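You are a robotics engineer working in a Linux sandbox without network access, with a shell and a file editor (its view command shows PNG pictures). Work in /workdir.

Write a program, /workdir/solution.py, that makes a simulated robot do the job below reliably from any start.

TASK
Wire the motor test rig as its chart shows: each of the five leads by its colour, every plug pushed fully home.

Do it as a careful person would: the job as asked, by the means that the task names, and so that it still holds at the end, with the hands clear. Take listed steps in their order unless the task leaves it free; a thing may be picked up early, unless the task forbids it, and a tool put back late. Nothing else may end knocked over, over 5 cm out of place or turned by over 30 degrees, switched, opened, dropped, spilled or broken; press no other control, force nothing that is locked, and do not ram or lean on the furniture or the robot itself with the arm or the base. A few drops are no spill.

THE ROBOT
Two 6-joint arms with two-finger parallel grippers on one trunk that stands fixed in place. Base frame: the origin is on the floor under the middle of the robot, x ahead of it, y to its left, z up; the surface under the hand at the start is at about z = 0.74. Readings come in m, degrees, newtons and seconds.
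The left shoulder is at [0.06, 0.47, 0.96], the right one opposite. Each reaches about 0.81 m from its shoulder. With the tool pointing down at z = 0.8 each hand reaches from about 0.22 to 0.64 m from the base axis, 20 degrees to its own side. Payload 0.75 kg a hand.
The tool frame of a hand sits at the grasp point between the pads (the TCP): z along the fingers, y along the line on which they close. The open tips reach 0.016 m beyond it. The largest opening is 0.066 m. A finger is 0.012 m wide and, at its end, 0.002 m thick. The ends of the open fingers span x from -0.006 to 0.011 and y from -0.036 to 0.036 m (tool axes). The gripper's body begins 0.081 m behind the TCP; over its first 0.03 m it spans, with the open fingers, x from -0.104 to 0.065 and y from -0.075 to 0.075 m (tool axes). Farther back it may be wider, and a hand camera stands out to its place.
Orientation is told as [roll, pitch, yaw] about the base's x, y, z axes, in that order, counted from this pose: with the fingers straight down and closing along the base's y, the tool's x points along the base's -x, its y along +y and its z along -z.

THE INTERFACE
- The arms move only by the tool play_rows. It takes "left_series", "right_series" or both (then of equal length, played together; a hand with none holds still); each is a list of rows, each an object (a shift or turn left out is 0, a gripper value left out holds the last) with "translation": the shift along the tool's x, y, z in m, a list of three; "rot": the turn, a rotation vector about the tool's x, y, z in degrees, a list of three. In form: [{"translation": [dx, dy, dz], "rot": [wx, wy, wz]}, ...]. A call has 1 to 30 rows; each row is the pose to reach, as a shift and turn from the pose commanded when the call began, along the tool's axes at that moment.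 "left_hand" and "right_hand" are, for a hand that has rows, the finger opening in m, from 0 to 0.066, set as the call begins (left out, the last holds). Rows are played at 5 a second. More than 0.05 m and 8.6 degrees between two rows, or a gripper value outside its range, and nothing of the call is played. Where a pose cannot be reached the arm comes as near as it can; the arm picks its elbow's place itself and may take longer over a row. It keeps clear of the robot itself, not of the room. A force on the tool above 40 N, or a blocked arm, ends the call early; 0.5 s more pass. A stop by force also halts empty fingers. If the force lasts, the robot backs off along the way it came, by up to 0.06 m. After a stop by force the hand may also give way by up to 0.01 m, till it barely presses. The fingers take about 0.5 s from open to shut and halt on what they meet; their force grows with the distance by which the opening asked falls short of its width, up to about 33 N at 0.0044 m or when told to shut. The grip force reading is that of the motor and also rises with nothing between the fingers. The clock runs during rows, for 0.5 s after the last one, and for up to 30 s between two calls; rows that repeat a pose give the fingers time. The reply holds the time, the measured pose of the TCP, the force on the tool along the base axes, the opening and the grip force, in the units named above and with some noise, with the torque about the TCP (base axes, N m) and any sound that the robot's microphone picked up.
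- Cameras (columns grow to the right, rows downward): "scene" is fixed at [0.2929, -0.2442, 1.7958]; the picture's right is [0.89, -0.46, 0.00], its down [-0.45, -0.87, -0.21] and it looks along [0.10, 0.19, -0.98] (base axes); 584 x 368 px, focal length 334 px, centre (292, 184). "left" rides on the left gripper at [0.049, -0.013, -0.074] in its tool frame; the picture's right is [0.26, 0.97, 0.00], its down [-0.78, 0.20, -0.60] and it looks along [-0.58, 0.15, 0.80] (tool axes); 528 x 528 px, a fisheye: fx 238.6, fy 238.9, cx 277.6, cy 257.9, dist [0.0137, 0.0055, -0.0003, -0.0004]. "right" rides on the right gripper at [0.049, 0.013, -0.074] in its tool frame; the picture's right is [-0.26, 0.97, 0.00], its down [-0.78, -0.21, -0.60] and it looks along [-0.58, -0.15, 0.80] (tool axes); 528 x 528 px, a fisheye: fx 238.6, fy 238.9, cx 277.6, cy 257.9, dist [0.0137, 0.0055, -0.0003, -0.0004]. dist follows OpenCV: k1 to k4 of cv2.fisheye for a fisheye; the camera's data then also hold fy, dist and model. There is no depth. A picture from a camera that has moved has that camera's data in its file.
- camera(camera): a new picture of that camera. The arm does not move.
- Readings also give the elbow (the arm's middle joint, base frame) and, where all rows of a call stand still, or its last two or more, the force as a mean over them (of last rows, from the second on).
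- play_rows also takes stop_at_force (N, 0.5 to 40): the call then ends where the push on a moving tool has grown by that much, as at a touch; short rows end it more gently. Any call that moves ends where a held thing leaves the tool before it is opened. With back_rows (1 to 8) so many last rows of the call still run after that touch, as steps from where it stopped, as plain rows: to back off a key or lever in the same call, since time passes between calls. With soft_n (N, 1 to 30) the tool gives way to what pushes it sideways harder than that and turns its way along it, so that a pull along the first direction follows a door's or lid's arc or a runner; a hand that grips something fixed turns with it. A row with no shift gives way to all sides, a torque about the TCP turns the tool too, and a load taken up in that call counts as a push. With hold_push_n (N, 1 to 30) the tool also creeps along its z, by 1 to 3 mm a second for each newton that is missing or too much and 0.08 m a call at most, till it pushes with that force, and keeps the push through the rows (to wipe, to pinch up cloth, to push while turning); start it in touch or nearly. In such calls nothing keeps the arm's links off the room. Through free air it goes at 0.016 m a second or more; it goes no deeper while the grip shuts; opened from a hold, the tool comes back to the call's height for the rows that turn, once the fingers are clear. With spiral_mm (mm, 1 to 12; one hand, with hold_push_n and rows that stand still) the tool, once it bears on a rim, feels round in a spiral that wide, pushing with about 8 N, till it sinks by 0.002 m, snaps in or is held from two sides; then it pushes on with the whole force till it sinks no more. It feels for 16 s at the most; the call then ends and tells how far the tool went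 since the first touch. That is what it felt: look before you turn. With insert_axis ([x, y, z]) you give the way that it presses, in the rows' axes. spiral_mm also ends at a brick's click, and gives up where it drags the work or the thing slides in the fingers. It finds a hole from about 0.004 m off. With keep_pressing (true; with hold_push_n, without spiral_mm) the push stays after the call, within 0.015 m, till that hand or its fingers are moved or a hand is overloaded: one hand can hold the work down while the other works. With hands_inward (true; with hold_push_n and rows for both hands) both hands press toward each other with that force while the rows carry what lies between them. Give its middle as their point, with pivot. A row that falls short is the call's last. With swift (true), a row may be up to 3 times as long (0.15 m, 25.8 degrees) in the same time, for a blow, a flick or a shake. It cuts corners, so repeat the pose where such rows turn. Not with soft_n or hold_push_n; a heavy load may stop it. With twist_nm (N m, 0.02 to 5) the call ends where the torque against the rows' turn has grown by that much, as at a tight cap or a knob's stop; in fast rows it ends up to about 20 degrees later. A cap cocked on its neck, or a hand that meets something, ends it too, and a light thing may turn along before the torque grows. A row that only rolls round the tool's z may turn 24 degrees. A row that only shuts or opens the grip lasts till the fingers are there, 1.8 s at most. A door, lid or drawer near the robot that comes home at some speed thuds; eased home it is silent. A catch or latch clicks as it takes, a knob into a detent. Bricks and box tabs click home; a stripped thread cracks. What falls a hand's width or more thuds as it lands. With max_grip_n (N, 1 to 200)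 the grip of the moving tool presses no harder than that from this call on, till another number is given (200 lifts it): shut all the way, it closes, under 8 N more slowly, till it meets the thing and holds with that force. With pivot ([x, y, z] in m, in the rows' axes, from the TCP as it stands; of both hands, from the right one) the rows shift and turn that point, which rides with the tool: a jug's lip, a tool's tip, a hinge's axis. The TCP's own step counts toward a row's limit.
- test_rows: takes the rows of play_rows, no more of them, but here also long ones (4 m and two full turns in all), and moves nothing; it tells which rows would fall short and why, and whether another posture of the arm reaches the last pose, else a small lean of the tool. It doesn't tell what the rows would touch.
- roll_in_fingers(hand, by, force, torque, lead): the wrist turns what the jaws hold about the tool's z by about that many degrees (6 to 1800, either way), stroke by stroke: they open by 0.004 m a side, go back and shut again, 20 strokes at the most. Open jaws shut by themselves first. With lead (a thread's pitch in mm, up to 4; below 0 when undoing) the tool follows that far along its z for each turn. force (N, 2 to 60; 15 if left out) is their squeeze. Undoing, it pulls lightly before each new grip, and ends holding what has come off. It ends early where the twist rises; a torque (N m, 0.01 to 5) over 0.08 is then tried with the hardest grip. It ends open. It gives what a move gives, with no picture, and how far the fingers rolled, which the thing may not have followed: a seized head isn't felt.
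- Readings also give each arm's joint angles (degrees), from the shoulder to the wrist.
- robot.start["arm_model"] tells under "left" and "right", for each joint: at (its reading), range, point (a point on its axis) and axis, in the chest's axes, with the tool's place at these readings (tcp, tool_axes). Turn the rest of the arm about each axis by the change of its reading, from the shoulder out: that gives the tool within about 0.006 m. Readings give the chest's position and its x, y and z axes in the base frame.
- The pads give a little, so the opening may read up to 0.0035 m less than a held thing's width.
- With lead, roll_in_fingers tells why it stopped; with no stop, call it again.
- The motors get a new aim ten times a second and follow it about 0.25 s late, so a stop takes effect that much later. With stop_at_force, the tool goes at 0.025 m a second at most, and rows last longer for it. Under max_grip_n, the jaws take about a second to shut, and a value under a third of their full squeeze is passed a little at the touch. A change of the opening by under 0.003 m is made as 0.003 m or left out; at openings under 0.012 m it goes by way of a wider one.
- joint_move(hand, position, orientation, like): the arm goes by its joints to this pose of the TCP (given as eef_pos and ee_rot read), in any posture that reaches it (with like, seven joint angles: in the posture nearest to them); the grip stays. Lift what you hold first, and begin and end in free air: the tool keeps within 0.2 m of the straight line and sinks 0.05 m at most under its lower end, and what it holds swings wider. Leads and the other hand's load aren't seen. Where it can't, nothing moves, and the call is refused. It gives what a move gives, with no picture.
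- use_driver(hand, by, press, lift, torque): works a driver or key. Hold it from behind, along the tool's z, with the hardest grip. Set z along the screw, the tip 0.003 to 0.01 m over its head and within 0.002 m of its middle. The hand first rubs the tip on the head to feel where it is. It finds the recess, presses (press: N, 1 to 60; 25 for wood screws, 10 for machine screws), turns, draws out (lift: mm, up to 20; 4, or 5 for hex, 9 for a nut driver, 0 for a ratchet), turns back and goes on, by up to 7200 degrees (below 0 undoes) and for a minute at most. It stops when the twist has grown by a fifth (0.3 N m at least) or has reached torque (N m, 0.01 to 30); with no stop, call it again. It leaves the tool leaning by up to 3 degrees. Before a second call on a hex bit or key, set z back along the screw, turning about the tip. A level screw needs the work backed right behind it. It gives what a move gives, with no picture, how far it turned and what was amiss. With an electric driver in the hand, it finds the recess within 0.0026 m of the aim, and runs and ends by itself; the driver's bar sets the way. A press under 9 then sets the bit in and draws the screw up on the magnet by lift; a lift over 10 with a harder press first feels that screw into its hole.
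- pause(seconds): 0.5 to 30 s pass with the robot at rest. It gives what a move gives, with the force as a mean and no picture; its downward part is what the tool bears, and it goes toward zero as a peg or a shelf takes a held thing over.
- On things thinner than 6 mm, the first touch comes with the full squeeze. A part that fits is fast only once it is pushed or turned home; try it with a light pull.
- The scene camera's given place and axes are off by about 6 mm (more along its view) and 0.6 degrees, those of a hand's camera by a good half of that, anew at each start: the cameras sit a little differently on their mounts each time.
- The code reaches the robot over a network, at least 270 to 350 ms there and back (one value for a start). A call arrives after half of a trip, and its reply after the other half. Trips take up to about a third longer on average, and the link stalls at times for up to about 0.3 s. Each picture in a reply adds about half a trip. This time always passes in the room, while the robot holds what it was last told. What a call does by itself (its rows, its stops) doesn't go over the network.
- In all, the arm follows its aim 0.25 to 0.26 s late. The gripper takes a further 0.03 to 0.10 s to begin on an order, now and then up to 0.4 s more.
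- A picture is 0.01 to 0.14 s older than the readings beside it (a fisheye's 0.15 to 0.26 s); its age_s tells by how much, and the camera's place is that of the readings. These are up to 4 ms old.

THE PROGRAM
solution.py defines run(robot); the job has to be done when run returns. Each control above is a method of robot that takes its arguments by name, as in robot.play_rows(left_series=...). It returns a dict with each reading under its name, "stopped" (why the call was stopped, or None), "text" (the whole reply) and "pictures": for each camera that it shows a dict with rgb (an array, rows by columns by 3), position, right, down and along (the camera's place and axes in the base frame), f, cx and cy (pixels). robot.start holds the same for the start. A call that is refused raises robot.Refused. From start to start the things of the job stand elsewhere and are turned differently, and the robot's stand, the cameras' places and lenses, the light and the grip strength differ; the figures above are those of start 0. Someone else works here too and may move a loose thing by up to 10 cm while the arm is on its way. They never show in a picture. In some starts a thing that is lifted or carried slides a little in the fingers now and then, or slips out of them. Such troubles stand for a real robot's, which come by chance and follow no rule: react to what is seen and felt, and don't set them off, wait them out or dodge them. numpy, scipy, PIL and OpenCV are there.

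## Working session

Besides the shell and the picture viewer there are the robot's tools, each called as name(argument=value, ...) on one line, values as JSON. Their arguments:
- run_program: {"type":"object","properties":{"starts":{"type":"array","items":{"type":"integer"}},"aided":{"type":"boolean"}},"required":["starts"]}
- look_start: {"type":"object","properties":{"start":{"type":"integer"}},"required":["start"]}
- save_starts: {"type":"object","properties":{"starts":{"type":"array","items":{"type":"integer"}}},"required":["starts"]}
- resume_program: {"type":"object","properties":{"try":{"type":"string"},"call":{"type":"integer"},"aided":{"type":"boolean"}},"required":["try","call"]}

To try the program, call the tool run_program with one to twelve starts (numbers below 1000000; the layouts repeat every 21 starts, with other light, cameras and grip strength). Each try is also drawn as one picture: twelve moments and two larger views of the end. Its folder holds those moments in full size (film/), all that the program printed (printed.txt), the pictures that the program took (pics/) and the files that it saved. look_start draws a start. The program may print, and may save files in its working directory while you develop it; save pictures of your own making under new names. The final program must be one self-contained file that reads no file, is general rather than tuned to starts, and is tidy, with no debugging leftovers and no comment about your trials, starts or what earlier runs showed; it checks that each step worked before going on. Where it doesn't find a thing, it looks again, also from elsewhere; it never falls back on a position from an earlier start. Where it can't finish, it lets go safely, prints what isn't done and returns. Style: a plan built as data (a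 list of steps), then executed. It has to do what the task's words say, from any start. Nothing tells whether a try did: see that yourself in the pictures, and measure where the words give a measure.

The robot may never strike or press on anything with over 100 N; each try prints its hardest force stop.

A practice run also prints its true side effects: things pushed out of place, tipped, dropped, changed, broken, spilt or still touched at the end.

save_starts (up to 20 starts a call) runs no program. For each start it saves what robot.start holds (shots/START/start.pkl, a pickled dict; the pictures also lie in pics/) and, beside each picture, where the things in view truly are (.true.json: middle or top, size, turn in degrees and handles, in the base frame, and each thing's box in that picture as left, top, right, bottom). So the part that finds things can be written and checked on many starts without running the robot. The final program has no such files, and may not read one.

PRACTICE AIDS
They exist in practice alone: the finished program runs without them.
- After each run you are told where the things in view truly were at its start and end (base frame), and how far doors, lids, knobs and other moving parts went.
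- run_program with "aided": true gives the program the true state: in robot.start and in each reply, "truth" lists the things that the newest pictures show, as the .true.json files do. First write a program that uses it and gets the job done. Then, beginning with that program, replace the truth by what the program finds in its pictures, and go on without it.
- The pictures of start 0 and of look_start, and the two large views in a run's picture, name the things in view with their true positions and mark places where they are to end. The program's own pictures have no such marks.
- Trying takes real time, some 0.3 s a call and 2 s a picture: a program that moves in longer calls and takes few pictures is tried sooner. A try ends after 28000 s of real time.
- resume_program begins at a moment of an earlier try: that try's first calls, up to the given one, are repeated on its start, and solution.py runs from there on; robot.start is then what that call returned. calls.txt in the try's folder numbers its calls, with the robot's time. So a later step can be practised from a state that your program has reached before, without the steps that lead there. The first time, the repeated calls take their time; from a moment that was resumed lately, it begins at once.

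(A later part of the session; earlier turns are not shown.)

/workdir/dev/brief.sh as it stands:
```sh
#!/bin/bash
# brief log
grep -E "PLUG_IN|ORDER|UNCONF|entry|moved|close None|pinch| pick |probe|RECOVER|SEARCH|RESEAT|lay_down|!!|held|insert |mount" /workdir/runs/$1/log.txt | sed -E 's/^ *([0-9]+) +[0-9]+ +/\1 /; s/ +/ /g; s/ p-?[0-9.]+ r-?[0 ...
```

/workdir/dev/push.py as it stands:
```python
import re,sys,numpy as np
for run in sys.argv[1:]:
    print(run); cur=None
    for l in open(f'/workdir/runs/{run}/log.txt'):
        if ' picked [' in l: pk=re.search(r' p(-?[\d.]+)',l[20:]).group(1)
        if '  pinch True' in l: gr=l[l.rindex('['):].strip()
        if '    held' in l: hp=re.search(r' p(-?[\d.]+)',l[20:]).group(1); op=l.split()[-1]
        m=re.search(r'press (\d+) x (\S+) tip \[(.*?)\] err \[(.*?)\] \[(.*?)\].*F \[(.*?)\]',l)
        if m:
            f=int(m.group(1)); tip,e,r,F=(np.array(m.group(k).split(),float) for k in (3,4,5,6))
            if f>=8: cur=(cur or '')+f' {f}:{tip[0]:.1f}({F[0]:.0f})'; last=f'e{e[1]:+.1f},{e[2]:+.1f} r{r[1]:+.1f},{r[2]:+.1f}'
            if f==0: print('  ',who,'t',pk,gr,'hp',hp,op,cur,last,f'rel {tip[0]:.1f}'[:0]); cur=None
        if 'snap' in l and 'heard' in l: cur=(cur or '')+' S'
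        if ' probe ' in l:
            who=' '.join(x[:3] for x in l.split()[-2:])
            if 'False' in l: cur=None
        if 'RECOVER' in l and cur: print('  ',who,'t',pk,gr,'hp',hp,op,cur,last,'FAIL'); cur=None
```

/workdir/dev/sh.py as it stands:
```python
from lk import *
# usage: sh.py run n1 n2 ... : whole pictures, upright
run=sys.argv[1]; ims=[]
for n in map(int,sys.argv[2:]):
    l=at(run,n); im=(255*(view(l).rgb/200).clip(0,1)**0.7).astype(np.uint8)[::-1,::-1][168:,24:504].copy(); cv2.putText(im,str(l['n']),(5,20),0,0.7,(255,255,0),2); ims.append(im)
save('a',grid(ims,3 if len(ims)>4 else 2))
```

```bash
cd /workdir/dev; grep -n -A16 "RESEAT" ../runs/012_start4/log.txt | cut -c1-170 | head -40; echo; grep -A28 "RESEAT" ../runs/012_start7/log.txt | cut -c1-170 | head -30
```

```text
370:220   433 RESEAT purple 11
371-221   437   travel right [ -40. -237.  120.] err [ 0.6 -2.7 -0.4] [ 0.2 -0.2 -0.5] dq 0.05 0.24 1.19 -0.41 -0.26 0.73 F [-3.  -2.2  0.6]
372-222   437     sight right True [-0.4 -0.1  0.1] [0. 0. 0.]
373-222   437       true purple [ -24.3 -258.8   44.6] [0.524, -0.235, 0.788] 0.0 90
374-222   437     depth 10 13.7
375-222   437     depth 9 0
376-222   437     depth 11 8.7
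377-223   440   travel right [ -49.1 -257.    84.6] err [ 1.  -0.2  0.5] [ 0.2 -0.1 -0.2] dq 0.19 0.36 -0.28 0.45 0.29 -0.25 F [1.  1.5 1.2]
378-224   440     sight right True [ 0.1  0.2 -0.1] [ 0.  -0.1  0. ]
379-224   440       true purple [ -24.4 -258.8   44.5] [0.524, -0.235, 0.788] 0.0 90
380-225   443   glide [ -43.1 -257.    62.6] err [ 0.3 -0.8  0.4] [ 0.4 -0.2 -0.3] dq 0.15 0.19 1.08 -0.14 -0.12 0.45 F [-3.5 -1.9  1.1]
381-226   445   grip 0 0.0 [ -42.8 -256.7   63.1]
382-226   445 RECOVER Setback('there is no plug to grip')
383-227   447   grip 0.026 0.0259 [ -41.2 -256.9   63.5]
384-227   447 PLUG_IN purple [9, 11]
385-227   447 SEARCH purple 2
386-228   450   travel right [-150. -110.  150.] err [0.1 1.4 0.2] [-0.2 -0.   0.3] dq -0.04 0.59 0.33 -0.26 0.31 0.22 F [-2.9 -4.3 -0.3]
--
483:285   574 RESEAT purple 9
484-286   577   glide [ -23.9 -147.3  120. ] err [ 0.8  1.7 -1.8] [-0.4  0.1  0.3] dq -0.04 2.58 0.30 -0.08 0.17 0.03 F [ 0.7  1.7 -3.4]
485-287   578   jump right [ -33.1 -145.7  128.2] err [ 2.2  0.6 -6. ] [-0.1  0.3 -0.1] dq -0.11 2.20 -0.28 0.20 -0.02 0.02 F [ 3.5  3.8 -2.3]
486-288   580   travel right [ -40. -125.  120.] err [-0.6  0.6 -0.6] [0.  0.3 0.3] dq -0.22 0.39 0.86 0.32 -0.14 -0.04 F [-3.5 -3.8  0.3]
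487-289   580     sight right True [ 0.1 -0.   0.3] [-0.  0.  0.]
488-289   580       true purple [ -25.2 -145.6   44.6] [0.523, -0.122, 0.788] -2.0 89
489-289   580     depth 7 13.8
490-289   580     depth 8 13.6
491-289   580     depth 10 13.9
492-289   580     depth 9 8.0
493-290   584   travel right [ -49.8 -145.    84.6] err [ 1.5 -2.1 -0.7] [-0.1 -0.1 -0.3] dq 0.11 0.47 -0.14 0.08 0.36 -0.08 F [0.9 1.  2.1]
494-291   584     sight right True [-0.4  0.3 -0.3] [-0.  -0.2 -0. ]
495-291   584       true purple [ -25.2 -145.6   44.6] [0.523, -0.122, 0.788] -2.0 89
496-292   587   glide [ -43.8 -145.    62.6] err [ 1.2 -0.8  1. ] [ 0.  -0.1 -0.4] dq 0.23 0.37 0.73 0.22 0.52 -0.06 F [-2.9 -1.5  1.1]
497-293   589   grip 0 0.0 [ -43.5 -143.6   63.7]
498-293   589 RECOVER Setback('there is no plug to grip')
499-294   590   grip 0.026 0.0259 [ -41.3 -145.6   63.7]
--
714:420   862 RESEAT black 1
715-421   866   travel left [-40. 235. 120.] err [-0.4  0.7  0.4] [ 0.2  0.2 -0. ] dq -0.17 1.90 -0.16 0.55 0.11 -0.59 F [ 3.6 -2.  -1.6]
716-422   866     sight left True [-0.2  0.3  0.1] [ 0.  -0.  -0.1]
717-422   866       true black  [-26.4 252.4  43.2] [0.521, 0.276, 0.787] 2.0 93

213   389 RESEAT purple 9
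214   392   travel right [ -40. -125.  120.] err [ 0.5 -0.2  1.8] [0.  0.  0.3] dq -0.30 1.90 0.76 0.33 -0.31 -0.46 F [ 0.4  0.1 -2.6]
215   392     sight right True [-0.2 -0.2 -0.2] [-0.   0.1 -0. ]
215   392       true purple [ -13.5 -150.4   46.9] [0.524, -0.173, 0.788] -1.0 89
215   392     depth 7 12.9
215   392     depth 8 0
215   392     depth 10 0
215   392     depth 9 9.9
216   395   travel right [ -47.9 -145.    84.6] err [-0.4 -0.8 -0.4] [ 0.1 -0.1  0.1] dq -0.02 0.24 0.12 0.16 0.00 -0.15 F [0.1 1.2 2. ]
217   395     sight right True [0.2 0.1 0.1] [ 0.  -0.1  0.1]
217   395       true purple [ -13.5 -150.4   46.9] [0.524, -0.173, 0.788] -1.0 89
218   398   glide [ -41.9 -145.    62.6] err [0.1 1.1 1.4] [ 0.2 -0.2 -0. ] dq 0.15 0.25 0.79 0.18 0.34 -0.05 F [-1.8 -2.   2.2]
219   400   grip 0 0.0026 [ -42.  -143.9   64. ]
220   402   press 12 x 11.5 tip [   9.1 -143.4   49.1] err [-2.3  1.   0.9] [-0.7  0.2  0.8] dq 3.87 0.65 1.81 2.05 0.54 -1.00 F [-23.   -4.8   4.6]
221   403   press 15 x 11.6 tip [  10.3 -143.7   49.9] err [-1.3  1.   1.5] [-0.7 -0.   0.6] dq 4.76 0.80 1.91 2.21 0.74 -0.65 F [-25.8  -4.8   5.7]
222   405   press 18 x 12.8 tip [  11.6 -143.6   51.4] err [-1.2  1.1  2.9] [-0.7 -0.2  0.7] dq 5.70 0.75 2.20 2.39 0.91 -0.53 F [-29.1  -5.4   4. ]
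223   406       !! ['heard: snap']
223   406   press 21 x 12.8 tip [  18.  -145.4   55. ] err [ 4.9 -0.8  5.6] [-0.6 -1.1  0.6] dq 6.10 0.91 2.10 1.73 0.64 -0.04 F [-26.7  -0.1  10.6]
224   408   press 0 x -14.2 tip [ -14.3 -144.2   50.1] err [-0.   0.8  1.8] [-0.1  0.1  0.1] dq -0.02 1.13 0.01 0.75 0.44 -0.73 F [ 1.2  0.9 -1.3]
225   410   grip 0.021 0.0215 [ -37.  -144.8   66.4]
226   412   glide [ -49.  -144.8   96.4] err [-0.6 -1.4 -0.3] [-0.2  0.4  0.1] dq -0.31 1.99 -0.18 0.49 -0.10 -0.50 F [ 2.7  2.7 -3.5]
227   412     sight right True [-0.1 -0.1 -0.1] [-0.  0. -0.]
227   412       true purple [  -8.5 -150.5   46.9] [0.529, -0.173, 0.788] -1.0 89
227   412     saw blue [ -77. -340.    6.] -16 0.76; blue [ -54. -255.    6.] -17 0.66;
227   412 PLUG_IN blue [8, 10]
227   412  pick right blue [ -53.9 -255.     5.9] y-17 p-0.7 r-0 tilt 30 sw 0
228   416   travel right [ -55.3 -254.6   76.6] err [-0.8 -1.  -0.2] [ 0.1 -0.2  0.2] dq -0.01 0.16 0.28 -0.25 -0.09 0.18 F [0.4 0.  0.8]
229   416     sight right True [-0.1  0.4 -0.5] [ 0. -0.  0.]
229   416       true purple [  -9.2 -262.4   46.9] [0.529, -0.285, 0.788] 0.0 90
```

```bash
cd /workdir/dev; python push.py 012_start13 012_start16 012_start12 012_start7 012_start4
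```

```text
012_start13
   lef red t -34.8 [-2.  26.   1.5] hp 1.2 0.0109  8:7.0(-6) 12:9.2(-15) S 15:13.4(-15) e-0.6,-0.1 r-0.3,-0.9 
   lef red t -30.4 [-2.  26.   1.5] hp 0.3 0.0109  8:6.8(-13) S 12:12.1(-16) e-1.2,+0.0 r-0.2,-0.8 
   rig yel t -30.2 [-2.  26.   1.5] hp 1.7 0.0109  8:8.4(-12) S 12:14.1(-17) e-0.4,+0.5 r-0.8,+1.0 
   lef yel t -29.3 [-2.  26.   1.5] hp 1.3 0.0109  8:5.9(-7) 12:7.9(-15) S 15:12.6(-14) e-0.7,-0.5 r-0.7,-1.1 
   rig blu t -30.2 [-2.  26.   1.5] hp 1.1 0.0109  8:8.0(-13) S 12:12.9(-12) e-0.6,+0.6 r-0.3,+0.9 
   rig blu t -30.0 [-2.  26.   1.5] hp 1.0 0.0109  8:8.1(-14) S 12:13.5(-14) e-0.4,+0.8 r-0.4,+0.8 
   rig pur t -29.6 [-2.  26.   1.5] hp 2.1 0.0109  8:7.0(-7) S 12:12.9(-13) e-0.0,+0.7 r-0.3,+0.5 
   rig pur t -40.2 [-2.  26.   1.5] hp 0.1 0.0109  8:7.4(-12) S 12:12.7(-12) e-0.2,+0.5 r-0.5,+0.8 
   lef bla t -39.9 [-2.  26.   1.5] hp -1.2 0.0109  8:6.7(-7) 12:9.1(-17) 15:11.4(-21) 18:12.5(-27) 21:17.1(-21) e-1.7,+2.5 r-1.1,-1.6 
   lef bla t -39.9 [-2.  26.   1.5] hp -1.2 0.0109  S 12:13.5(-18) e-0.5,+0.5 r-0.6,-0.4 
   lef bla t -29.9 [-2.  26.   1.5] hp -0.4 0.0109  8:4.9(-10) 12:7.6(-15) 15:8.9(-21) 18:9.6(-27) 21:10.6(-31) e-1.2,+0.2 r-0.0,-1.0 
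   lef bla t -29.9 [-2.  26.   1.5] hp -0.4 0.0109  12:12.5(-18) 15:14.0(-19) 18:14.9(-22) 21:17.5(-20) e-0.7,+3.9 r-0.9,-0.8 
   lef bla t -29.9 [-2.  26.   1.5] hp -1.2 0.0109  8:4.1(-9) 12:7.7(-12) S 15:12.9(-15) e-0.8,-0.4 r-0.4,-1.1 
012_start16
   lef yel t -30.2 [-2.  26.   1.5] hp -0.7 0.0108  8:7.1(-11) S 12:12.0(-12) e+0.0,-1.2 r-0.5,-0.6 
   lef yel t -35.1 [-2.  26.   1.5] hp -1.1 0.0108  8:6.0(-12) S 12:10.6(-14) e-0.1,-0.7 r-0.6,-0.7 
   rig blu t -30.0 [-2.  26.   1.5] hp 0.2 0.0108  8:6.1(-9) 12:8.7(-16) S 15:13.1(-20) e+0.2,+0.7 r-0.8,+0.7 
   rig blu t -30.0 [-2.  26.   1.5] hp -0.8 0.0108  8:7.9(-11) S 12:13.3(-16) e+0.1,+0.7 r-0.5,+0.4 
   rig pur t -34.9 [-2.  26.   1.5] hp -3.8 0.0108  8:5.8(-9) 12:8.3(-15) S 15:12.8(-17) e+0.1,+0.7 r-0.5,+1.0 
   rig pur t -50.4 [ 1.  26.   1.5] hp 0.3 0.0108  8:7.2(-11) 12:8.7(-18) S 15:12.8(-25) e+0.4,+1.5 r-0.3,+0.7 
   lef red t -35.1 [-2.  26.   1.5] hp -0.5 0.0108  8:6.2(-11) 12:8.2(-16) S 15:12.4(-17) e+0.3,-0.5 r-0.3,-0.8 
   lef red t -29.9 [-2.  26.   1.5] hp -1.7 0.0108  8:6.8(-10) 12:8.0(-15) 15:9.5(-24) S 18:13.5(-24) e+0.0,-1.0 r-0.4,-0.7 
   lef bla t -29.8 [-2.  26.   1.5] hp -1.8 0.0108  8:7.1(-10) 12:9.2(-16) S 15:13.6(-19) e-0.4,-1.3 r-0.8,-0.5 
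   lef bla t -30.1 [-2.  26.   1.5] hp 0.4 0.0108  8:8.1(-10) 12:10.0(-18) S 15:14.3(-19) e-0.0,-0.8 r-0.1,-0.8 
012_start12
   rig pur t -30.1 [-2.  26.   1.5] hp -0.8 0.0108  8:6.5(-8) 12:8.7(-17) S 15:12.6(-15) e-0.1,-0.2 r-0.0,+0.5 
   rig pur t -30.0 [-2.  26.   1.5] hp 1.0 0.0108  8:6.0(-10) S 12:10.6(-12) e-0.0,+0.6 r-0.3,+0.9 
   lef red t -30.4 [-2.  26.   1.5] hp -1.9 0.0108  8:6.0(-9) 12:8.2(-19) 15:8.8(-24) S 18:12.4(-23) e+0.9,-0.7 r-0.2,-0.4 
   lef red t -29.8 [-5. 20.  5.] hp 1.8 0.0108  8:6.0(-8) 12:9.0(-16) S 15:13.2(-18) e+0.7,-0.7 r-0.3,-0.4 
   lef yel t -29.9 [-2.  26.   1.5] hp 5.1 0.011  8:6.2(-19) 12:6.2(-28) e+5.6,-2.3 r+0.4,+0.4 FAIL
   lef yel t -30.0 [-2.  26.   1.5] hp -1.6 0.0108  8:6.2(-12) 12:7.4(-16) S 15:11.4(-16) e+1.4,-0.5 r-0.7,-0.6 
   rig yel t -30.0 [-2.  26.   1.5] hp -0.2 0.0108  8:7.9(-11) S 12:13.1(-12) e-0.0,-0.6 r-0.5,+0.4 
   rig blu t -15.2 [-2.  26.   1.5] hp -0.2 0.0108  8:6.7(-8) 12:8.5(-16) S 15:12.9(-22) e-0.1,-0.1 r-0.7,+0.8 
   rig blu t -30.1 [-2.  26.   1.5] hp 0.2 0.0108  8:6.7(-10) 12:8.9(-17) S 15:13.3(-17) e-0.1,+0.1 r-0.1,+0.1 
   lef bla t -29.9 [-2.  26.   1.5] hp -0.2 0.0108  8:6.2(-8) 12:8.9(-18) S 15:13.1(-17) e+1.4,-0.9 r-0.4,-0.6 
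   lef bla t -35.1 [-2.  26.   1.5] hp -0.3 0.0108  8:7.4(-10) 12:9.5(-18) S 15:13.3(-20) e+0.9,-1.6 r-0.9,-0.4 
012_start7
   lef red t -30.2 [-8. 20.  5.] hp -1.0 0.0108  8:7.0(-10) 12:9.3(-17) S 15:13.4(-20) e+0.7,-0.6 r-0.0,-0.6 
   lef red t -25.4 [-2.  26.   1.5] hp 1.2 0.0108  8:6.5(-8) 12:8.5(-19) S 15:12.8(-21) e+1.2,-0.4 r-0.5,-0.9 
   rig yel t -35.5 [-2.  26.   1.5] hp -0.7 0.0108  8:6.6(-9) 12:10.3(-13) S 15:12.9(-22) e-0.3,+0.5 r-0.5,+0.5 
   rig yel t -30.2 [-2.  26.   1.5] hp 0.1 0.0108  8:7.3(-8) S 12:11.6(-14) e-0.1,+0.6 r-0.5,+0.5 
   rig pur t -29.9 [-2.  26.   1.5] hp 1.1 0.0109  8:8.3(-15) S 12:13.1(-15) e-0.4,+0.9 r-0.1,+0.4 
   rig pur t -40.1 [-2.  26.   1.5] hp -0.6 0.0108  8:5.8(-15) 12:6.5(-24) 15:6.9(-28) 18:7.4(-31) 21:8.2(-34) e+0.3,+1.5 r-0.2,+0.2 
   rig pur t -40.1 [-2.  26.   1.5] hp -0.6 0.0108  12:9.1(-23) 15:10.3(-26) 18:11.6(-29) S 21:18.0(-27) e-0.8,+5.6 r-1.1,+0.6 
   rig blu t -30.0 [-2.  26.   1.5] hp 2.4 0.0109  8:8.0(-11) 12:11.5(-17) S 15:15.5(-16) e-0.7,+0.6 r-0.7,+0.8 
   rig blu t -29.9 [-2.  26.   1.5] hp 0.9 0.0108  8:6.8(-8) 12:9.5(-17) S 15:13.5(-17) e-0.4,+0.4 r-0.3,+0.7 
   lef bla t -25.2 [-2.  26.   1.5] hp 1.6 0.0109  8:6.6(-9) 12:9.5(-16) S 15:13.4(-16) e+0.9,-1.3 r-0.1,-1.0 
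   lef bla t -34.9 [-2.  26.   1.5] hp 4.3 0.0108  8:7.8(-10) 12:10.1(-20) S 15:13.9(-17) e+0.9,-2.0 r-0.4,-0.4 
012_start4
   lef red t -24.9 [-2.  26.   1.5] hp 0.7 0.0109  8:6.5(-10) 12:8.8(-19) S 15:13.0(-17) e-1.3,-0.1 r-0.2,-0.8 
   lef red t -30.3 [-2.  26.   1.5] hp 4.2 0.0109  8:5.4(-9) 12:7.7(-16) S 15:12.4(-16) e-1.1,-0.6 r-0.5,-1.2 
   lef yel t -35.4 [-2.  26.   1.5] hp 3.9 0.0109  8:4.8(-10) 12:7.4(-19) S 15:11.5(-18) e-1.6,-0.1 r-0.6,-0.9 
   rig yel t -30.0 [-2.  26.   1.5] hp -1.4 0.0109  8:5.8(-9) 12:8.5(-18) S 15:12.7(-22) e+1.3,+0.1 r-0.7,+1.0 
   rig blu t -30.0 [-2.  26.   1.5] hp 0.5 0.0109  8:6.8(-11) 12:9.2(-20) S 15:13.0(-21) e+1.0,+0.6 r-0.7,+1.1 
   rig blu t -30.0 [-2.  26.   1.5] hp -0.2 0.0109  8:6.0(-10) 12:8.4(-18) S 15:12.1(-22) e+1.2,+1.3 r-0.4,+0.8 
   rig pur t -30.1 [-2.  26.   1.5] hp -0.3 0.0109  8:6.8(-10) 12:9.4(-23) 15:12.7(-24) 18:15.1(-24) 21:17.4(-23) e+1.5,+2.9 r-0.9,+1.0 
   rig pur t -40.1 [-2.  26.   1.5] hp 0.6 0.0109  8:6.9(-12) 12:9.1(-23) 15:10.6(-23) e+2.6,+2.0 r-0.4,+1.0 FAIL
   lef bla t -40.0 [-2.  26.   1.5] hp -1.1 0.0109  8:5.8(-8) 12:8.5(-15) S 15:12.8(-18) e-1.0,+0.5 r-0.7,-0.7 
   lef bla t -30.2 [-2.  26.   1.5] hp -2.3 0.0109  8:4.9(-12) 12:7.5(-21) 15:8.6(-25) 18:13.5(-22) 21:17.6(-22) e-1.5,+4.9 r-1.0,-0.5 
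```

```bash
cd /workdir/dev; head -40 exp7.py | cut -c1-200; ls ../runs/012_start7 ../runs/009_start2; head -5 ../runs/012_start7/calls.txt | cut -c1-200; sed -n 203,208p ../runs/012_start7/calls.txt | cut -c1-200
```

```text
def _run(robot):
    job = Job(robot); job.ready('left'); job.ready('right'); job.calibrate('left'); arm = job.arms['left']
    for y, forces in ((-0.035, (6, 10, 12, 13, 14, 15, 16, 17, 18, 20)), (0.115, (6, 14, 17, 19, 21, 23, 25, 27, 29))):
        R = tool_axes(0, np.radians(50), np.radians(-10)); pt = np.array([-0.0007, 0, 0.016])
        at = lambda x: Pose(np.array([x, y, 0.05]) - R @ pt, R)
        arm.travel(at(-0.015), opening=0); arm.glide(at(0.001), 0.004)
        try:
            for f in forces:
                p = at(0.0); arm.press(p, pt, f)
                _log('     cmd-meas mm', np.linalg.norm(forward('left', arm.command).p - forward('left', arm.q).p) * 1000)
        except Halted:
            _log('halted at', f, arm.pose.p * 1000, arm.force)
            arm.play([arm.command] * 3); _log('held', arm.pose.p * 1000, np.degrees(arm.q - arm.command), arm.force)
        else:
            arm.press(at(0), pt, 0)
        arm.glide(at(-0.03)); arm.glide(at(-0.02)); arm.jump(at(-0.04).shifted([0, 0, 0.04]))
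../runs/009_start2:
calls.txt
film
film.png
log.txt
looks.pkl
pics
printed.txt
solution.py

../runs/012_start7:
calls.txt
film
film.png
log.txt
looks.pkl
pics
printed.txt
solution.py
1 2.1 s joint_move
2 4.1 s joint_move
3 8.8 s play_rows
4 9.1 s camera
5 13.0 s play_rows
203 373.8 s play_rows
204 375.5 s play_rows
205 377.1 s play_rows
206 378.7 s play_rows
207 380.4 s play_rows
208 382.0 s play_rows
```

```bash
cd /workdir/dev; ./brief.sh 012_start12 | cut -c1-1100 | sed -n '6,8p;13,20p'; grep -E "depth|UNCONF" ../runs/012_start12/log.txt | awk '{printf "%s:%s=%s ",$1,$4,$5}'; echo;  grep -E "depth|UNCONF" ../runs/012_start16/log.txt | awk '{printf "%s:%s=%s ",$1,$4,$5}'
```

```text
124 PLUG_IN yellow [5, 7] | 124 pick left yellow [-100.5 -91.9 5.9] y-38 t 40 | pinch True [-100.8 -91.1 5.7] y-39 p-0.2 r-1 [-2. 26. 5.] | 132 insert 5 r -0.0 | 133 !! ['stopped in row 8 (left hand): the force on the tool passed its limit at 40 N (the readings are from a
133 RECOVER Halted('stopped in row 8 (left hand): the force on the tool passed its limit at 40 N (the readings | 133 lay_down [-110. -40. 6.] y0 p0.0 r0
140 PLUG_IN yellow [5, 7] | 140 pick left yellow [-91.8 -49.2 5.7] y-21 t 35 | entry 7.0 | pinch True [-91.9 -49.2 5.9] y-22 p0.2 r0 | 148 insert 5 r -0.0 | 149 !! ['heard: pop'] | held p-1.8 [ 0.9 0.2 -0.5] 0.58 0.0115 | probe False 0.0 | probe False 0.0 | probe False 1.1 | probe False -1.1 | held p1.2 [0.2 0.3 1.1] 0.33 0.0113 | probe False 0.0 | probe False 2.0 | probe False -2.0 | probe False 0.0
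262 PLUG_IN yellow [7] | 263 pick right yellow [-167.1 -173.8 5.8] y-49 t 30 | pinch True [-167.9 -171.6 5.7] y-63 p-0.2 r-2 | 272 insert 7 r 0.0 | held p-0.2 [-1.3 -0.6 -0.3] 0.65 0.0108 | probe True 0.44000000000000006 | !! SNAP
284 PLUG_IN blue [8, 10] | 284 pick right blue [-127.1 -232.7 6.1] y36 t 15 | pinch True [-127.3 -232.8 5.8] y37 p-0.6 r-1 | 292 insert 8 r 0.0 | held p-0.2 [-0.2 -0.4 0.2] 0.71 0.0108 | probe True 0.44000000000000006 | !! SNAP
305 PLUG_IN blue [10] | 305 pick right blue [ -70.8 -296.2 5.9] y-24 t 30 | pinch True [ -70.7 -295.5 5.8] y-25 p-0.8 r1 | 314 insert 10 r 0.0 | held p0.2 [-1.2 -0.5 0.5] 0.77 0.0108 | probe True 0.44000000000000006 | !! SNAP
327 PLUG_IN black [1, 6] | 328 pick left black [-62.7 299.2 6.2] y-4 t 30 sw 12 | pinch True [-62.7 299.6 5.7] y-5 p0.5 r2 | 337 insert 1 r -0.0 | held p-0.2 [0.7 0.1 0.5] 0.74 0.0108 | probe True 0.0 | !! SNAP
350 PLUG_IN black [6] | 350 pick left black [-69.8 210.7 6.1] y1 t 35 | entry 4.0 | pinch True [-69.7 210.9 5.5] y2 p0.8 r2 | 359 insert 6 r -12.0 | held p-0.3 [0.5 0. 0.2] 0.84 0.0108 | probe True 0.0 | !! SNAP | 385 UNCONFIRMED 9 | 385 ORDER purple
385 PLUG_IN purple [9] | 385 SEARCH purple 1 | 412 SEARCH purple 1 | 440 SEARCH purple 1 | 457 SEARCH purple 1 | 473 SEARCH purple 1 | 487 SEARCH purple 1
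514 RECOVER Setback("the plug couldn't be picked up")
514 PLUG_IN purple [9] | 514 SEARCH purple 1 | 531 SEARCH purple 1 | 547 SEARCH purple 1
221:3=13.2 221:5=0 221:7=0 221:6=0 374:2=13.3 374:3=13.4 374:1=13.9 376:3=13.4 376:5=13.6 376:7=13.7 376:6=14.1 379:7=13.5 379:6=13.5 379:8=13.6 379:9=0 381:7=13.8 381:8=13.4 381:10=13.9 381:9=0 383:8=13.1 383:10=14.0 383:9=0 383:11=12.0 385:7=13.6 385:8=13.6 385:10=13.1 385:9=None 385:11=11.2 385:9= 
390:2=13.2 390:3=13.5 390:1=14.5 392:3=13.4 392:5=11.7 392:7=13.2 392:6=13.9 395:7=12.7 395:6=13.9 395:8=13.3 395:9=13.9 397:8=13.6 397:10=13.6 397:9=13.7 397:11=13.5 
```

```bash
cd /workdir/dev; ./brief.sh 012_start16 | cut -c1-700 | sed -n '1p;6,9p'; python sh.py 012_start12 125 128 136 141 144 150
```

```text
 | 6 mount [-1.7 0.9 4.6 3.1 -1.8 -6.4] | 17 mount [-0.2 -1.1 1.3 -2.7 -1.2 2.8] | 23 ORDER yellow blue purple red black
127 PLUG_IN purple [9, 11] | 127 pick right purple [-64.6 -47.8 5.9] y7 t 35 | pinch True [-64.4 -47.9 5.9] y7 p-0.4 r1 | 136 insert 11 r 0.0 | held p4.4 [-0.8 -0.1 3.4] 0.8 0.0108 | probe False 0.0 | probe False 0.0 | probe False 1.1 | probe False -1.1 | held p-3.8 [-0. 0.1 -1.2] 0.72 0.0108 | probe True 0.0 | !! SNAP
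166 PLUG_IN purple [9] | 166 pick right purple [-75.7 39.5 5.7] y9 t 45 sw 24 | moved | 169 pick left purple [-53.3 54. 5.9] y55 t 20 sw -12 | entry 4.0 | pinch False [-53.2 54.2 5.8] y55 p-0.3 r1 | pinch False [-53.2 54.2 5.8] y55 p-0.3 r1 [-2. 26. 5.] | 177 pick left purple [-52.9 54.2 5.7] y55 t 20 sw -12 | pinch False [-53. 54.1 5.8] y55 p-0.1 r-1 [ 1. 26. 1.5] | pinch False [-53. 54.1 5.8] y55 p-0.1 r-1 [ 1. 26. 5.] | 185 pick left purple [-53. 54. 5.9] y54 t 20 sw -12 | pinch False [-52.8 54.1 5.8] y56 p-0.6 r0 [-5. 26. 1.5] | pinch False [-52.8 54.1 5.8] y56 p-0.6 r0 [-5. 26. 5.] | 193 pick left purple [-52.5 54.5 5.2] y56 t 20 sw -12 | pinch False [-52.8 54. 5.7] y56 p-0.4 r0 [-8. 26
215 RECOVER Halted('stopped in row 8 (left hand): the force on the tool passed its limit at 40 N (the readings
216 PLUG_IN purple [9] | 216 pick left purple [-52.6 53.8 5.8] y57 t 20 sw -12 | entry 4.0 | pinch False [-52.7 53.6 5.7] y57 p-0.6 r-0 [ 1. 26. 1.5] | pinch False [-52.7 53.6 5.7] y57 p-0.6 r-0 [ 1. 26. 5.] | 226 pick left purple [-52.8 53.5 5.8] y57 t 20 sw -12 | entry 4.0 | pinch False [-52.9 52.7 5.6] y58 p-0.5 r-1 [-5. 26. 1.5] | pinch False [-52.9 52.7 5.6] y58 p-0.5 r-1 [-5. 26. 5.] | 234 pick left purple [-53. 52.6 5.9] y58 t 20 sw -12 | entry 4.0 | pinch False [-49.7 48.9 6.1] y57 p0.1 r-0 [-8. 26. 1.5] | pinch False [-49.7 48.9 6.1] y57 p0.1 r-0 [-8. 26. 5.] | 242 pick left purple [-53.2 52.3 5.9] y58 t 20 sw -12 | entry -7.0 | pinch False [-50.6 47.5 5.7] y58 p-1.1 r-0 | pinch Fal
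```

View /workdir/v/a.png

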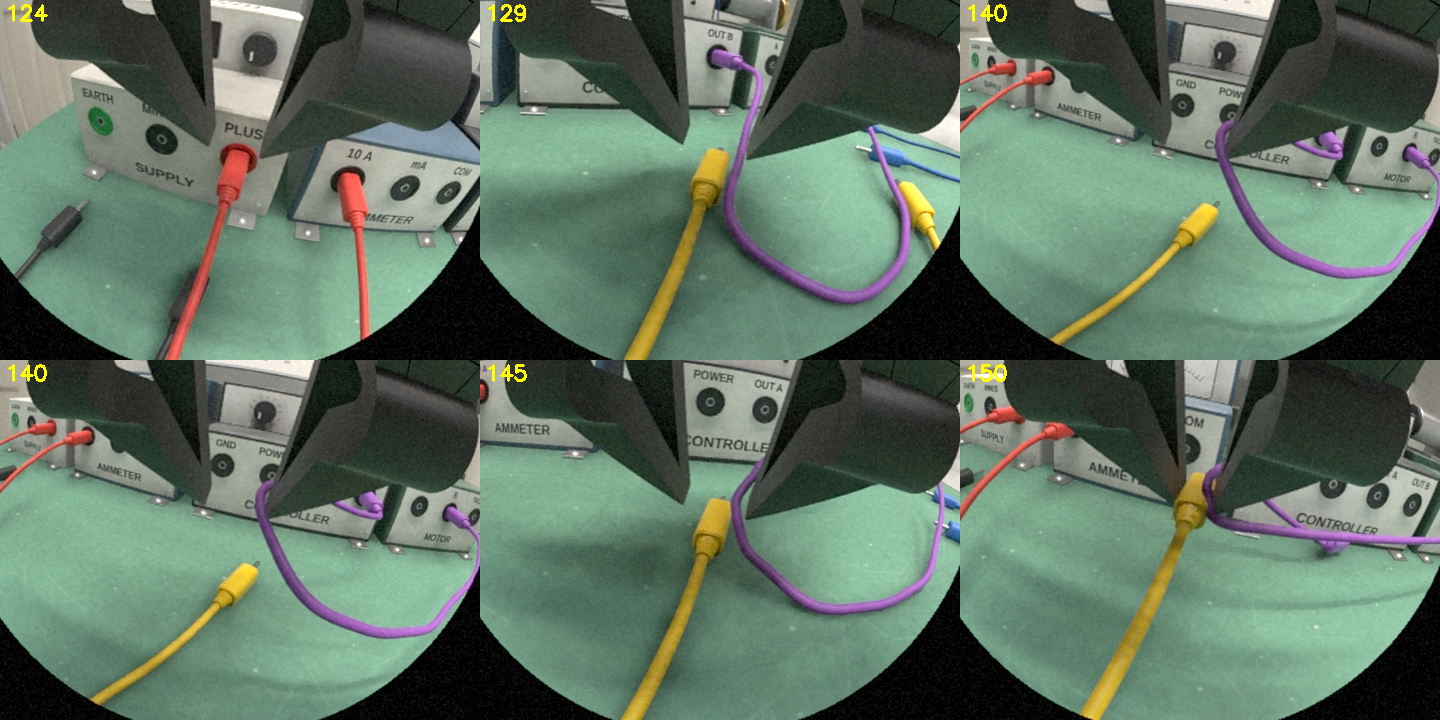

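```bash
cd /workdir/dev; grep -E "^(17[0-9]|21[0-6]|24[0-9]|25[0-9]|26[0-9]) " ../runs/012_start16/log.txt | grep -E "grip|pinch|pick|!!|lay" | cut -c1-130 | head -30; python sh.py 012_start16 168 171 174 211 247 257
```

```text
175   349   pinch False [-53.2  54.2   5.8] y55 p-0.3 r1 [-2.  26.   1.5]
176   351   pinch False [-53.2  54.2   5.8] y55 p-0.3 r1 [-2. 26.  5.]
177   353  picked False
177   353  pick left purple [-52.9  54.2   5.7] y55 p-0.5 r-1 tilt 20 sw -12
215   426       !! ['stopped in row 8 (left hand): the force on the tool passed its limit at 40 N (the readings are from after the
216   428   grip 0.026 0.0259 [-209.3 -421.5  220.2]
216   428  pick left purple [-52.6  53.8   5.8] y57 p-0.4 r1 tilt 20 sw -12
240   473   pinch False [-49.7  48.9   6.1] y57 p0.1 r-0 [-8.  26.   1.5]
241   475   pinch False [-49.7  48.9   6.1] y57 p0.1 r-0 [-8. 26.  5.]
242   477  picked False
242   477  pick left purple [-53.2  52.3   5.9] y58 p-0.0 r-1 tilt 20 sw -12
250   493   grip 0 0.0 [-50.9  47.3  33.5]
251   494   grip 0.026 0.0259 [-50.   48.   34.1]
251   494   pinch False [-50.6  47.5   5.7] y58 p-1.1 r-0 [-2.  26.   1.5]
252   496   pinch False [-50.6  47.5   5.7] y58 p-1.1 r-0 [-2. 26.  5.]
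253   498  picked False
254   503  pick right purple [-50.2  47.5   5.8] y59 p-0.6 r0 tilt 50 sw 0
261   519   grip 0 0.0108 [-52.8  45.5  19.6]
261   519   pinch True [-49.4  47.2   5.8] y54 p-0.7 r-0 [ 1.  26.   1.5]
262   521  picked [ -8.4   0.  -11.5] y0 p-50.4 r0
```

View /workdir/v/a.png

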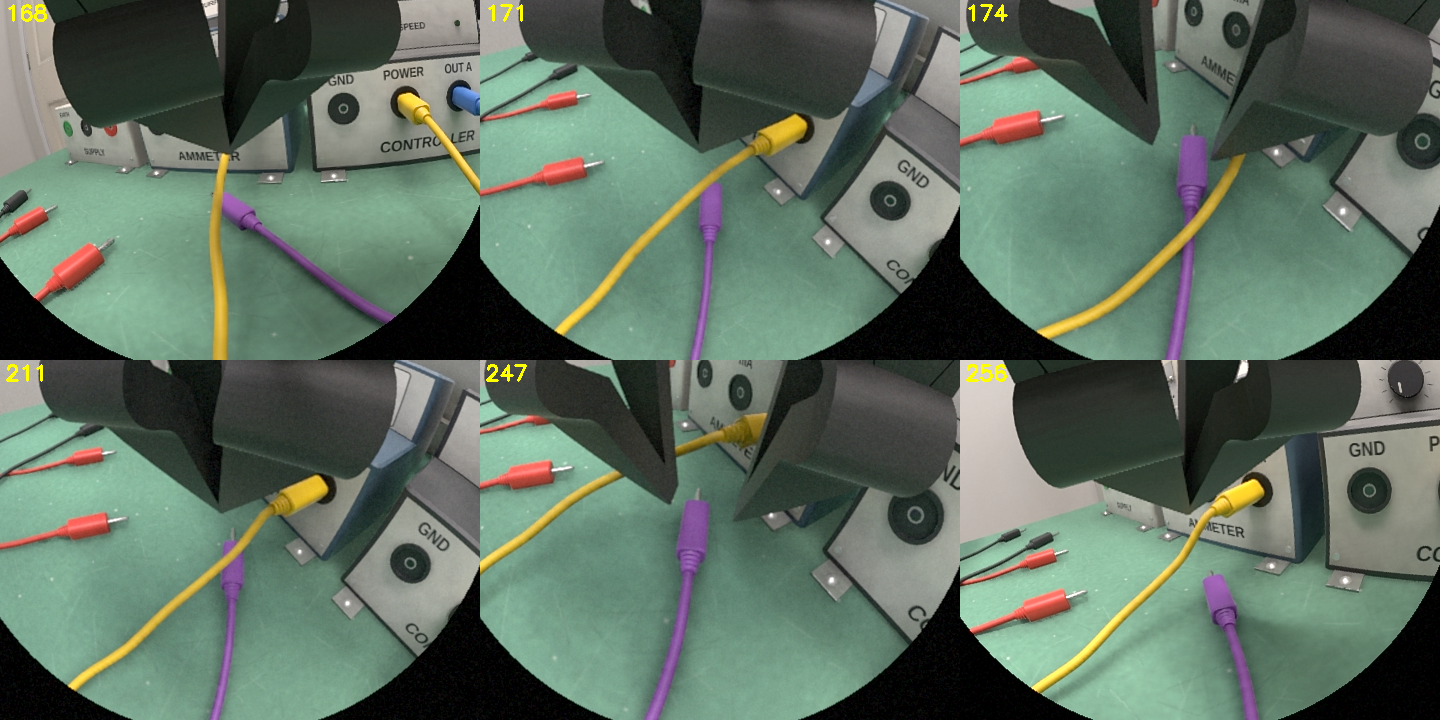

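```bash
cd /workdir/dev; ./brief.sh 012_start15 | cut -c1-420 | sed -n '1,16p'
```

```text
 | 6 mount [ 5.4 -0. -0.9 -1.6 -1.5 5.8] | 17 mount [ 3. -2.2 0.3 -1.9 1.5 -0.9] | 23 ORDER red purple yellow blue black
23 PLUG_IN red [2, 3] | 24 pick left red [-74.5 180.1 6. ] y-9 t 25 | pinch True [-75.2 178.6 5.9] y-10 p-0.8 r-2 | 32 insert 2 r -0.0 | held p1.4 [-0.2 0.1 2.2] 0.95 0.0109 | probe False 0.0 | probe False 0.0 | probe True 1.1 | !! SNAP
52 PLUG_IN red [3] | 52 pick left red [-91.5 92. 6. ] y-11 t 30 | pinch True [-91.9 92.3 6.1] y-11 p-0.5 r-1 | 60 insert 3 r -0.0 | held p-0.4 [0.1 0. 0.8] 0.64 0.011 | probe True 0.44000000000000006 | !! SNAP
73 PLUG_IN purple [9, 11] | 74 pick right purple [-172.1 -127.1 6. ] y-35 t 30 | pinch True [-170.9 -128.5 5.9] y-35 p-0.3 r-0 | 83 insert 11 r 0.0 | held p2.7 [-1.8 -0.1 0.2] 0.36 0.0109 | probe False 0.0 | probe False 0.0 | probe False 1.1 | probe False -1.1 | held p1.9 [-0.3 -0.2 1. ] 0.49 0.0109 | probe False 0.0 | probe False 2.0 | probe False -2.0 | probe False 0.0
118 RECOVER Setback("the pin doesn't find the hole") | 119 lay_down [-110. -260. 6.] y0 p0.0 r0
124 PLUG_IN purple [9, 11] | 124 pick right purple [-104.4 -259.6 5.8] y2 t 35 | pinch True [-104.3 -259.4 5.7] y2 p-0.5 r2 | 133 insert 11 r 0.0 | held p2.1 [-0.6 -0.2 2.8] 0.78 0.011 | probe True 0.0 | !! SNAP
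145 PLUG_IN purple [9] | 145 pick right purple [-120.9 -56.1 5.9] y-34 t 30 | moved | 147 SEARCH purple 1 | 149 pick right purple [-114.6 -62.3 5.8] y37 t 25 | pinch True [-114.9 -62.4 5.5] y39 p-0.5 r-1 | 157 insert 9 r 0.0 | held p1.3 [-0.1 -0.1 1.9] 0.78 0.0109 | probe False 0.0 | probe False 0.0 | probe True 1.1 | !! SNAP
177 PLUG_IN yellow [5, 7] | 177 pick right yellow [ -58.4 -204.9 5.8] y-13 t 20 | pinch True [ -58.4 -204.9 5.8] y-13 p-0.7 r2 | 185 lay_down [ -90. -100. 6.] y-13 p0.0 r0 | 190 pick right yellow [ -73.3 -102.8 5.8] y19 t 20 | pinch True [ -73. -102.2 5.6] y18 p-2.4 r2 | 199 lay_down [-90. -60. 6.] y-1 p0.0 r0 | 204 pick right yellow [-80.8 -59.8 5.9] y36 t 20 | pinch True [-81. -60. 5.7] y36 p-0.7 r-0 | 213 lay_down
254 PLUG_IN yellow [7] | 255 pick right yellow [ -78.4 -290.4 5.9] y-17 t 30 | moved | 257 pick right yellow [ -77.3 -291. 5.7] y-44 t 30 | pinch True [ -77.6 -291.2 5.7] y-45 p-0.0 r-2 | 266 insert 7 r 6.0 | held p2.4 [-0.2 -0.2 1.6] 0.84 0.0109 | probe True 0.44000000000000006 | !! SNAP
279 PLUG_IN blue [8, 10] | 279 pick right blue [-105.2 -226. 6. ] y19 t 25 sw -12 | moved | 281 pick right blue [ -75.3 -329.8 5.9] y-20 t 30 | pinch True [ -75.1 -329.5 5.8] y-19 p-0.5 r-1 | 290 insert 10 r 0.0 | held p2.0 [-0. -0.4 1.8] 0.92 0.011 | probe True 0.44000000000000006 | !! SNAP
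302 PLUG_IN blue [8] | 302 SEARCH blue 1 | 306 pick right blue [-127.4 -97.2 6. ] y-70 t 25 sw 12 | moved | 308 SEARCH blue 1 | 312 pick right blue [-127.5 -97.4 6. ] y-69 t 25 sw 12 | moved | 314 SEARCH blue 1 | 318 pick right blue [-127.4 -97.2 6. ] y-69 t 25 sw 12 | moved | 320 SEARCH blue 1
355 RECOVER Setback('no loose blue plug is in sight')
355 PLUG_IN blue [8] | 355 SEARCH blue 1 | 360 pick right blue [-127.5 -96.9 6. ] y-68 t 25 sw 12 | moved | 362 SEARCH blue 1 | 366 pick right blue [-127.2 -96.8 6. ] y-70 t 25 sw 12 | moved | 368 SEARCH blue 1 | 372 pick right blue [-126.9 -96.9 5.9] y-70 t 25 sw 12 | moved | 374 SEARCH blue 1 | 378 pick right blue [-126.7 -96.7 5.9] y-71 t 25 sw 12 | moved | 380 SEARCH blue 1 | 384 pick right blue [-126.8 -96.6 6. 
404 RECOVER Setback("the plug couldn't be picked up")
405 PLUG_IN blue [8] | 405 SEARCH blue 1 | 409 pick right blue [-127.4 -96.9 6. ] y-69 t 25 sw 12 | moved | 411 SEARCH blue 1 | 415 pick right blue [-127.2 -96.7 5.9] y-70 t 25 sw 12 | moved | 417 SEARCH blue 1 | 421 pick right blue [-127.3 -96.8 6. ] y-70 t 25 sw 12 | moved | 423 SEARCH blue 1 | 427 pick right blue [-126.9 -96.8 6. ] y-71 t 25 sw 12 | moved | 429 SEARCH blue 1 | 433 pick right blue [-127.2 -96.7 6. 
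453 RECOVER Setback("the plug couldn't be picked up")
```

View /workdir/runs/012_start15/film.png

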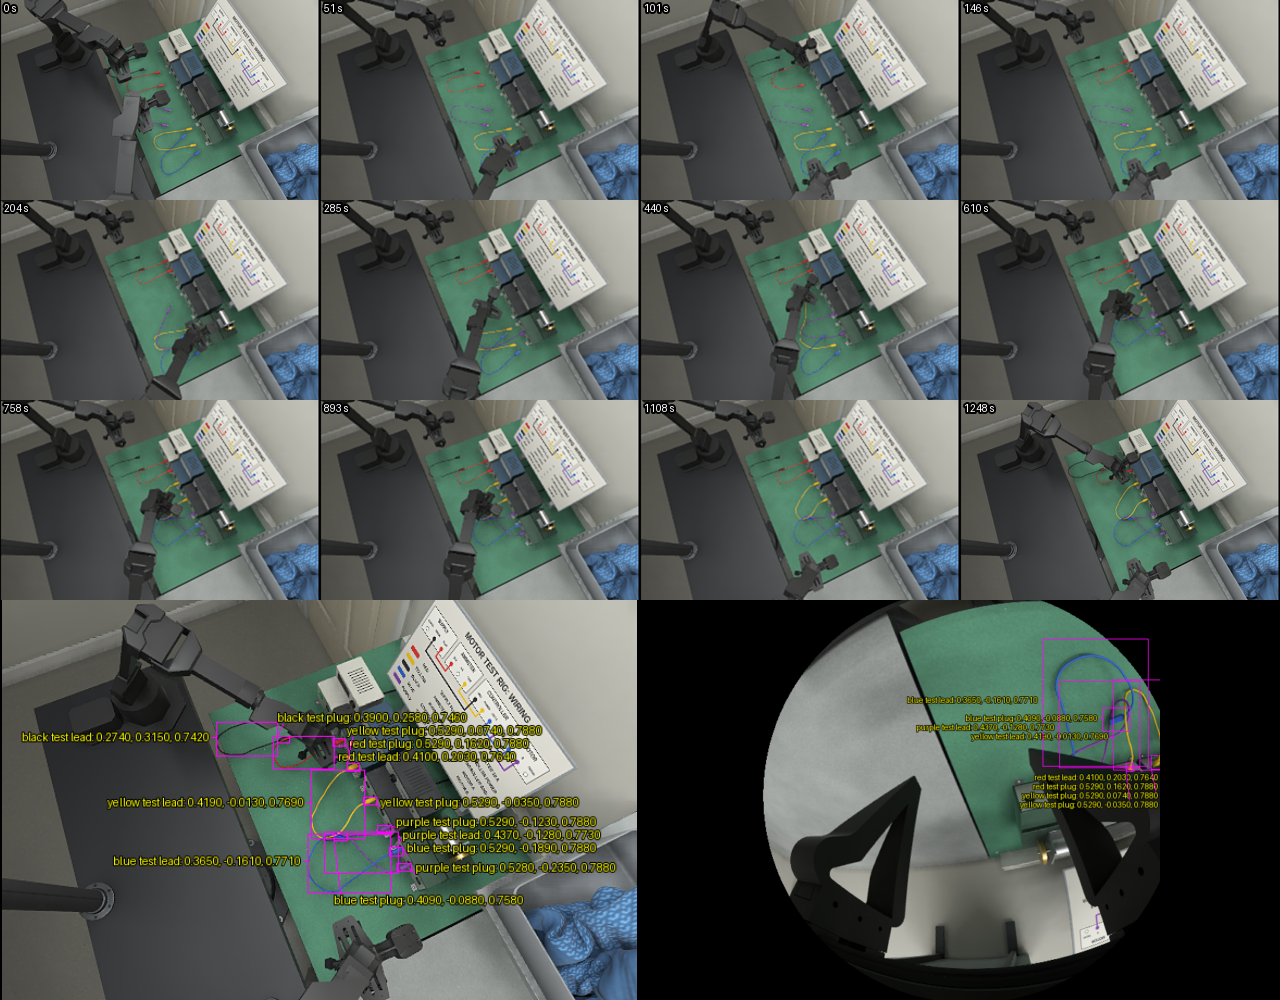

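```bash
cd /workdir/dev; python sh.py 012_start15 279 281 306 308 322 326; grep -E "^(27[7-9]|28[0-3]|30[2-8]) " ../runs/012_start15/log.txt | grep -E "saw|true" | cut -c1-200
```

```text
279   536       true yellow [-14.  -60.8  44.6] [0.529, -0.035, 0.788] 0.0 89
281   541       true purple [ -16.6 -260.7   44.6] [0.528, -0.235, 0.788] -1.0 91
281   541     saw blue [ -75. -330.    6.] -20 0.47;
283   546       true blue t [ -78.2 -334.2    2.6] [0.467, -0.309, 0.746] -19.0 90
283   546     saw blue [ -75. -330.    6.] -19 0.72;
302   579       true blue t [ -15.2 -214.7   44.4] [0.529, -0.189, 0.788] 0.0 89
304   583       true blue t [-134.4 -112.8   14.4] [0.409, -0.088, 0.758] 3.0 51
306   587       true purple [ -16.6 -260.7   44.5] [0.528, -0.235, 0.788] -1.0 91
306   587     saw blue [-127.  -97.    6.] -70 0.46;
308   594       true blue t [-134.5 -112.8   14.5] [0.409, -0.088, 0.758] 3.0 51
```

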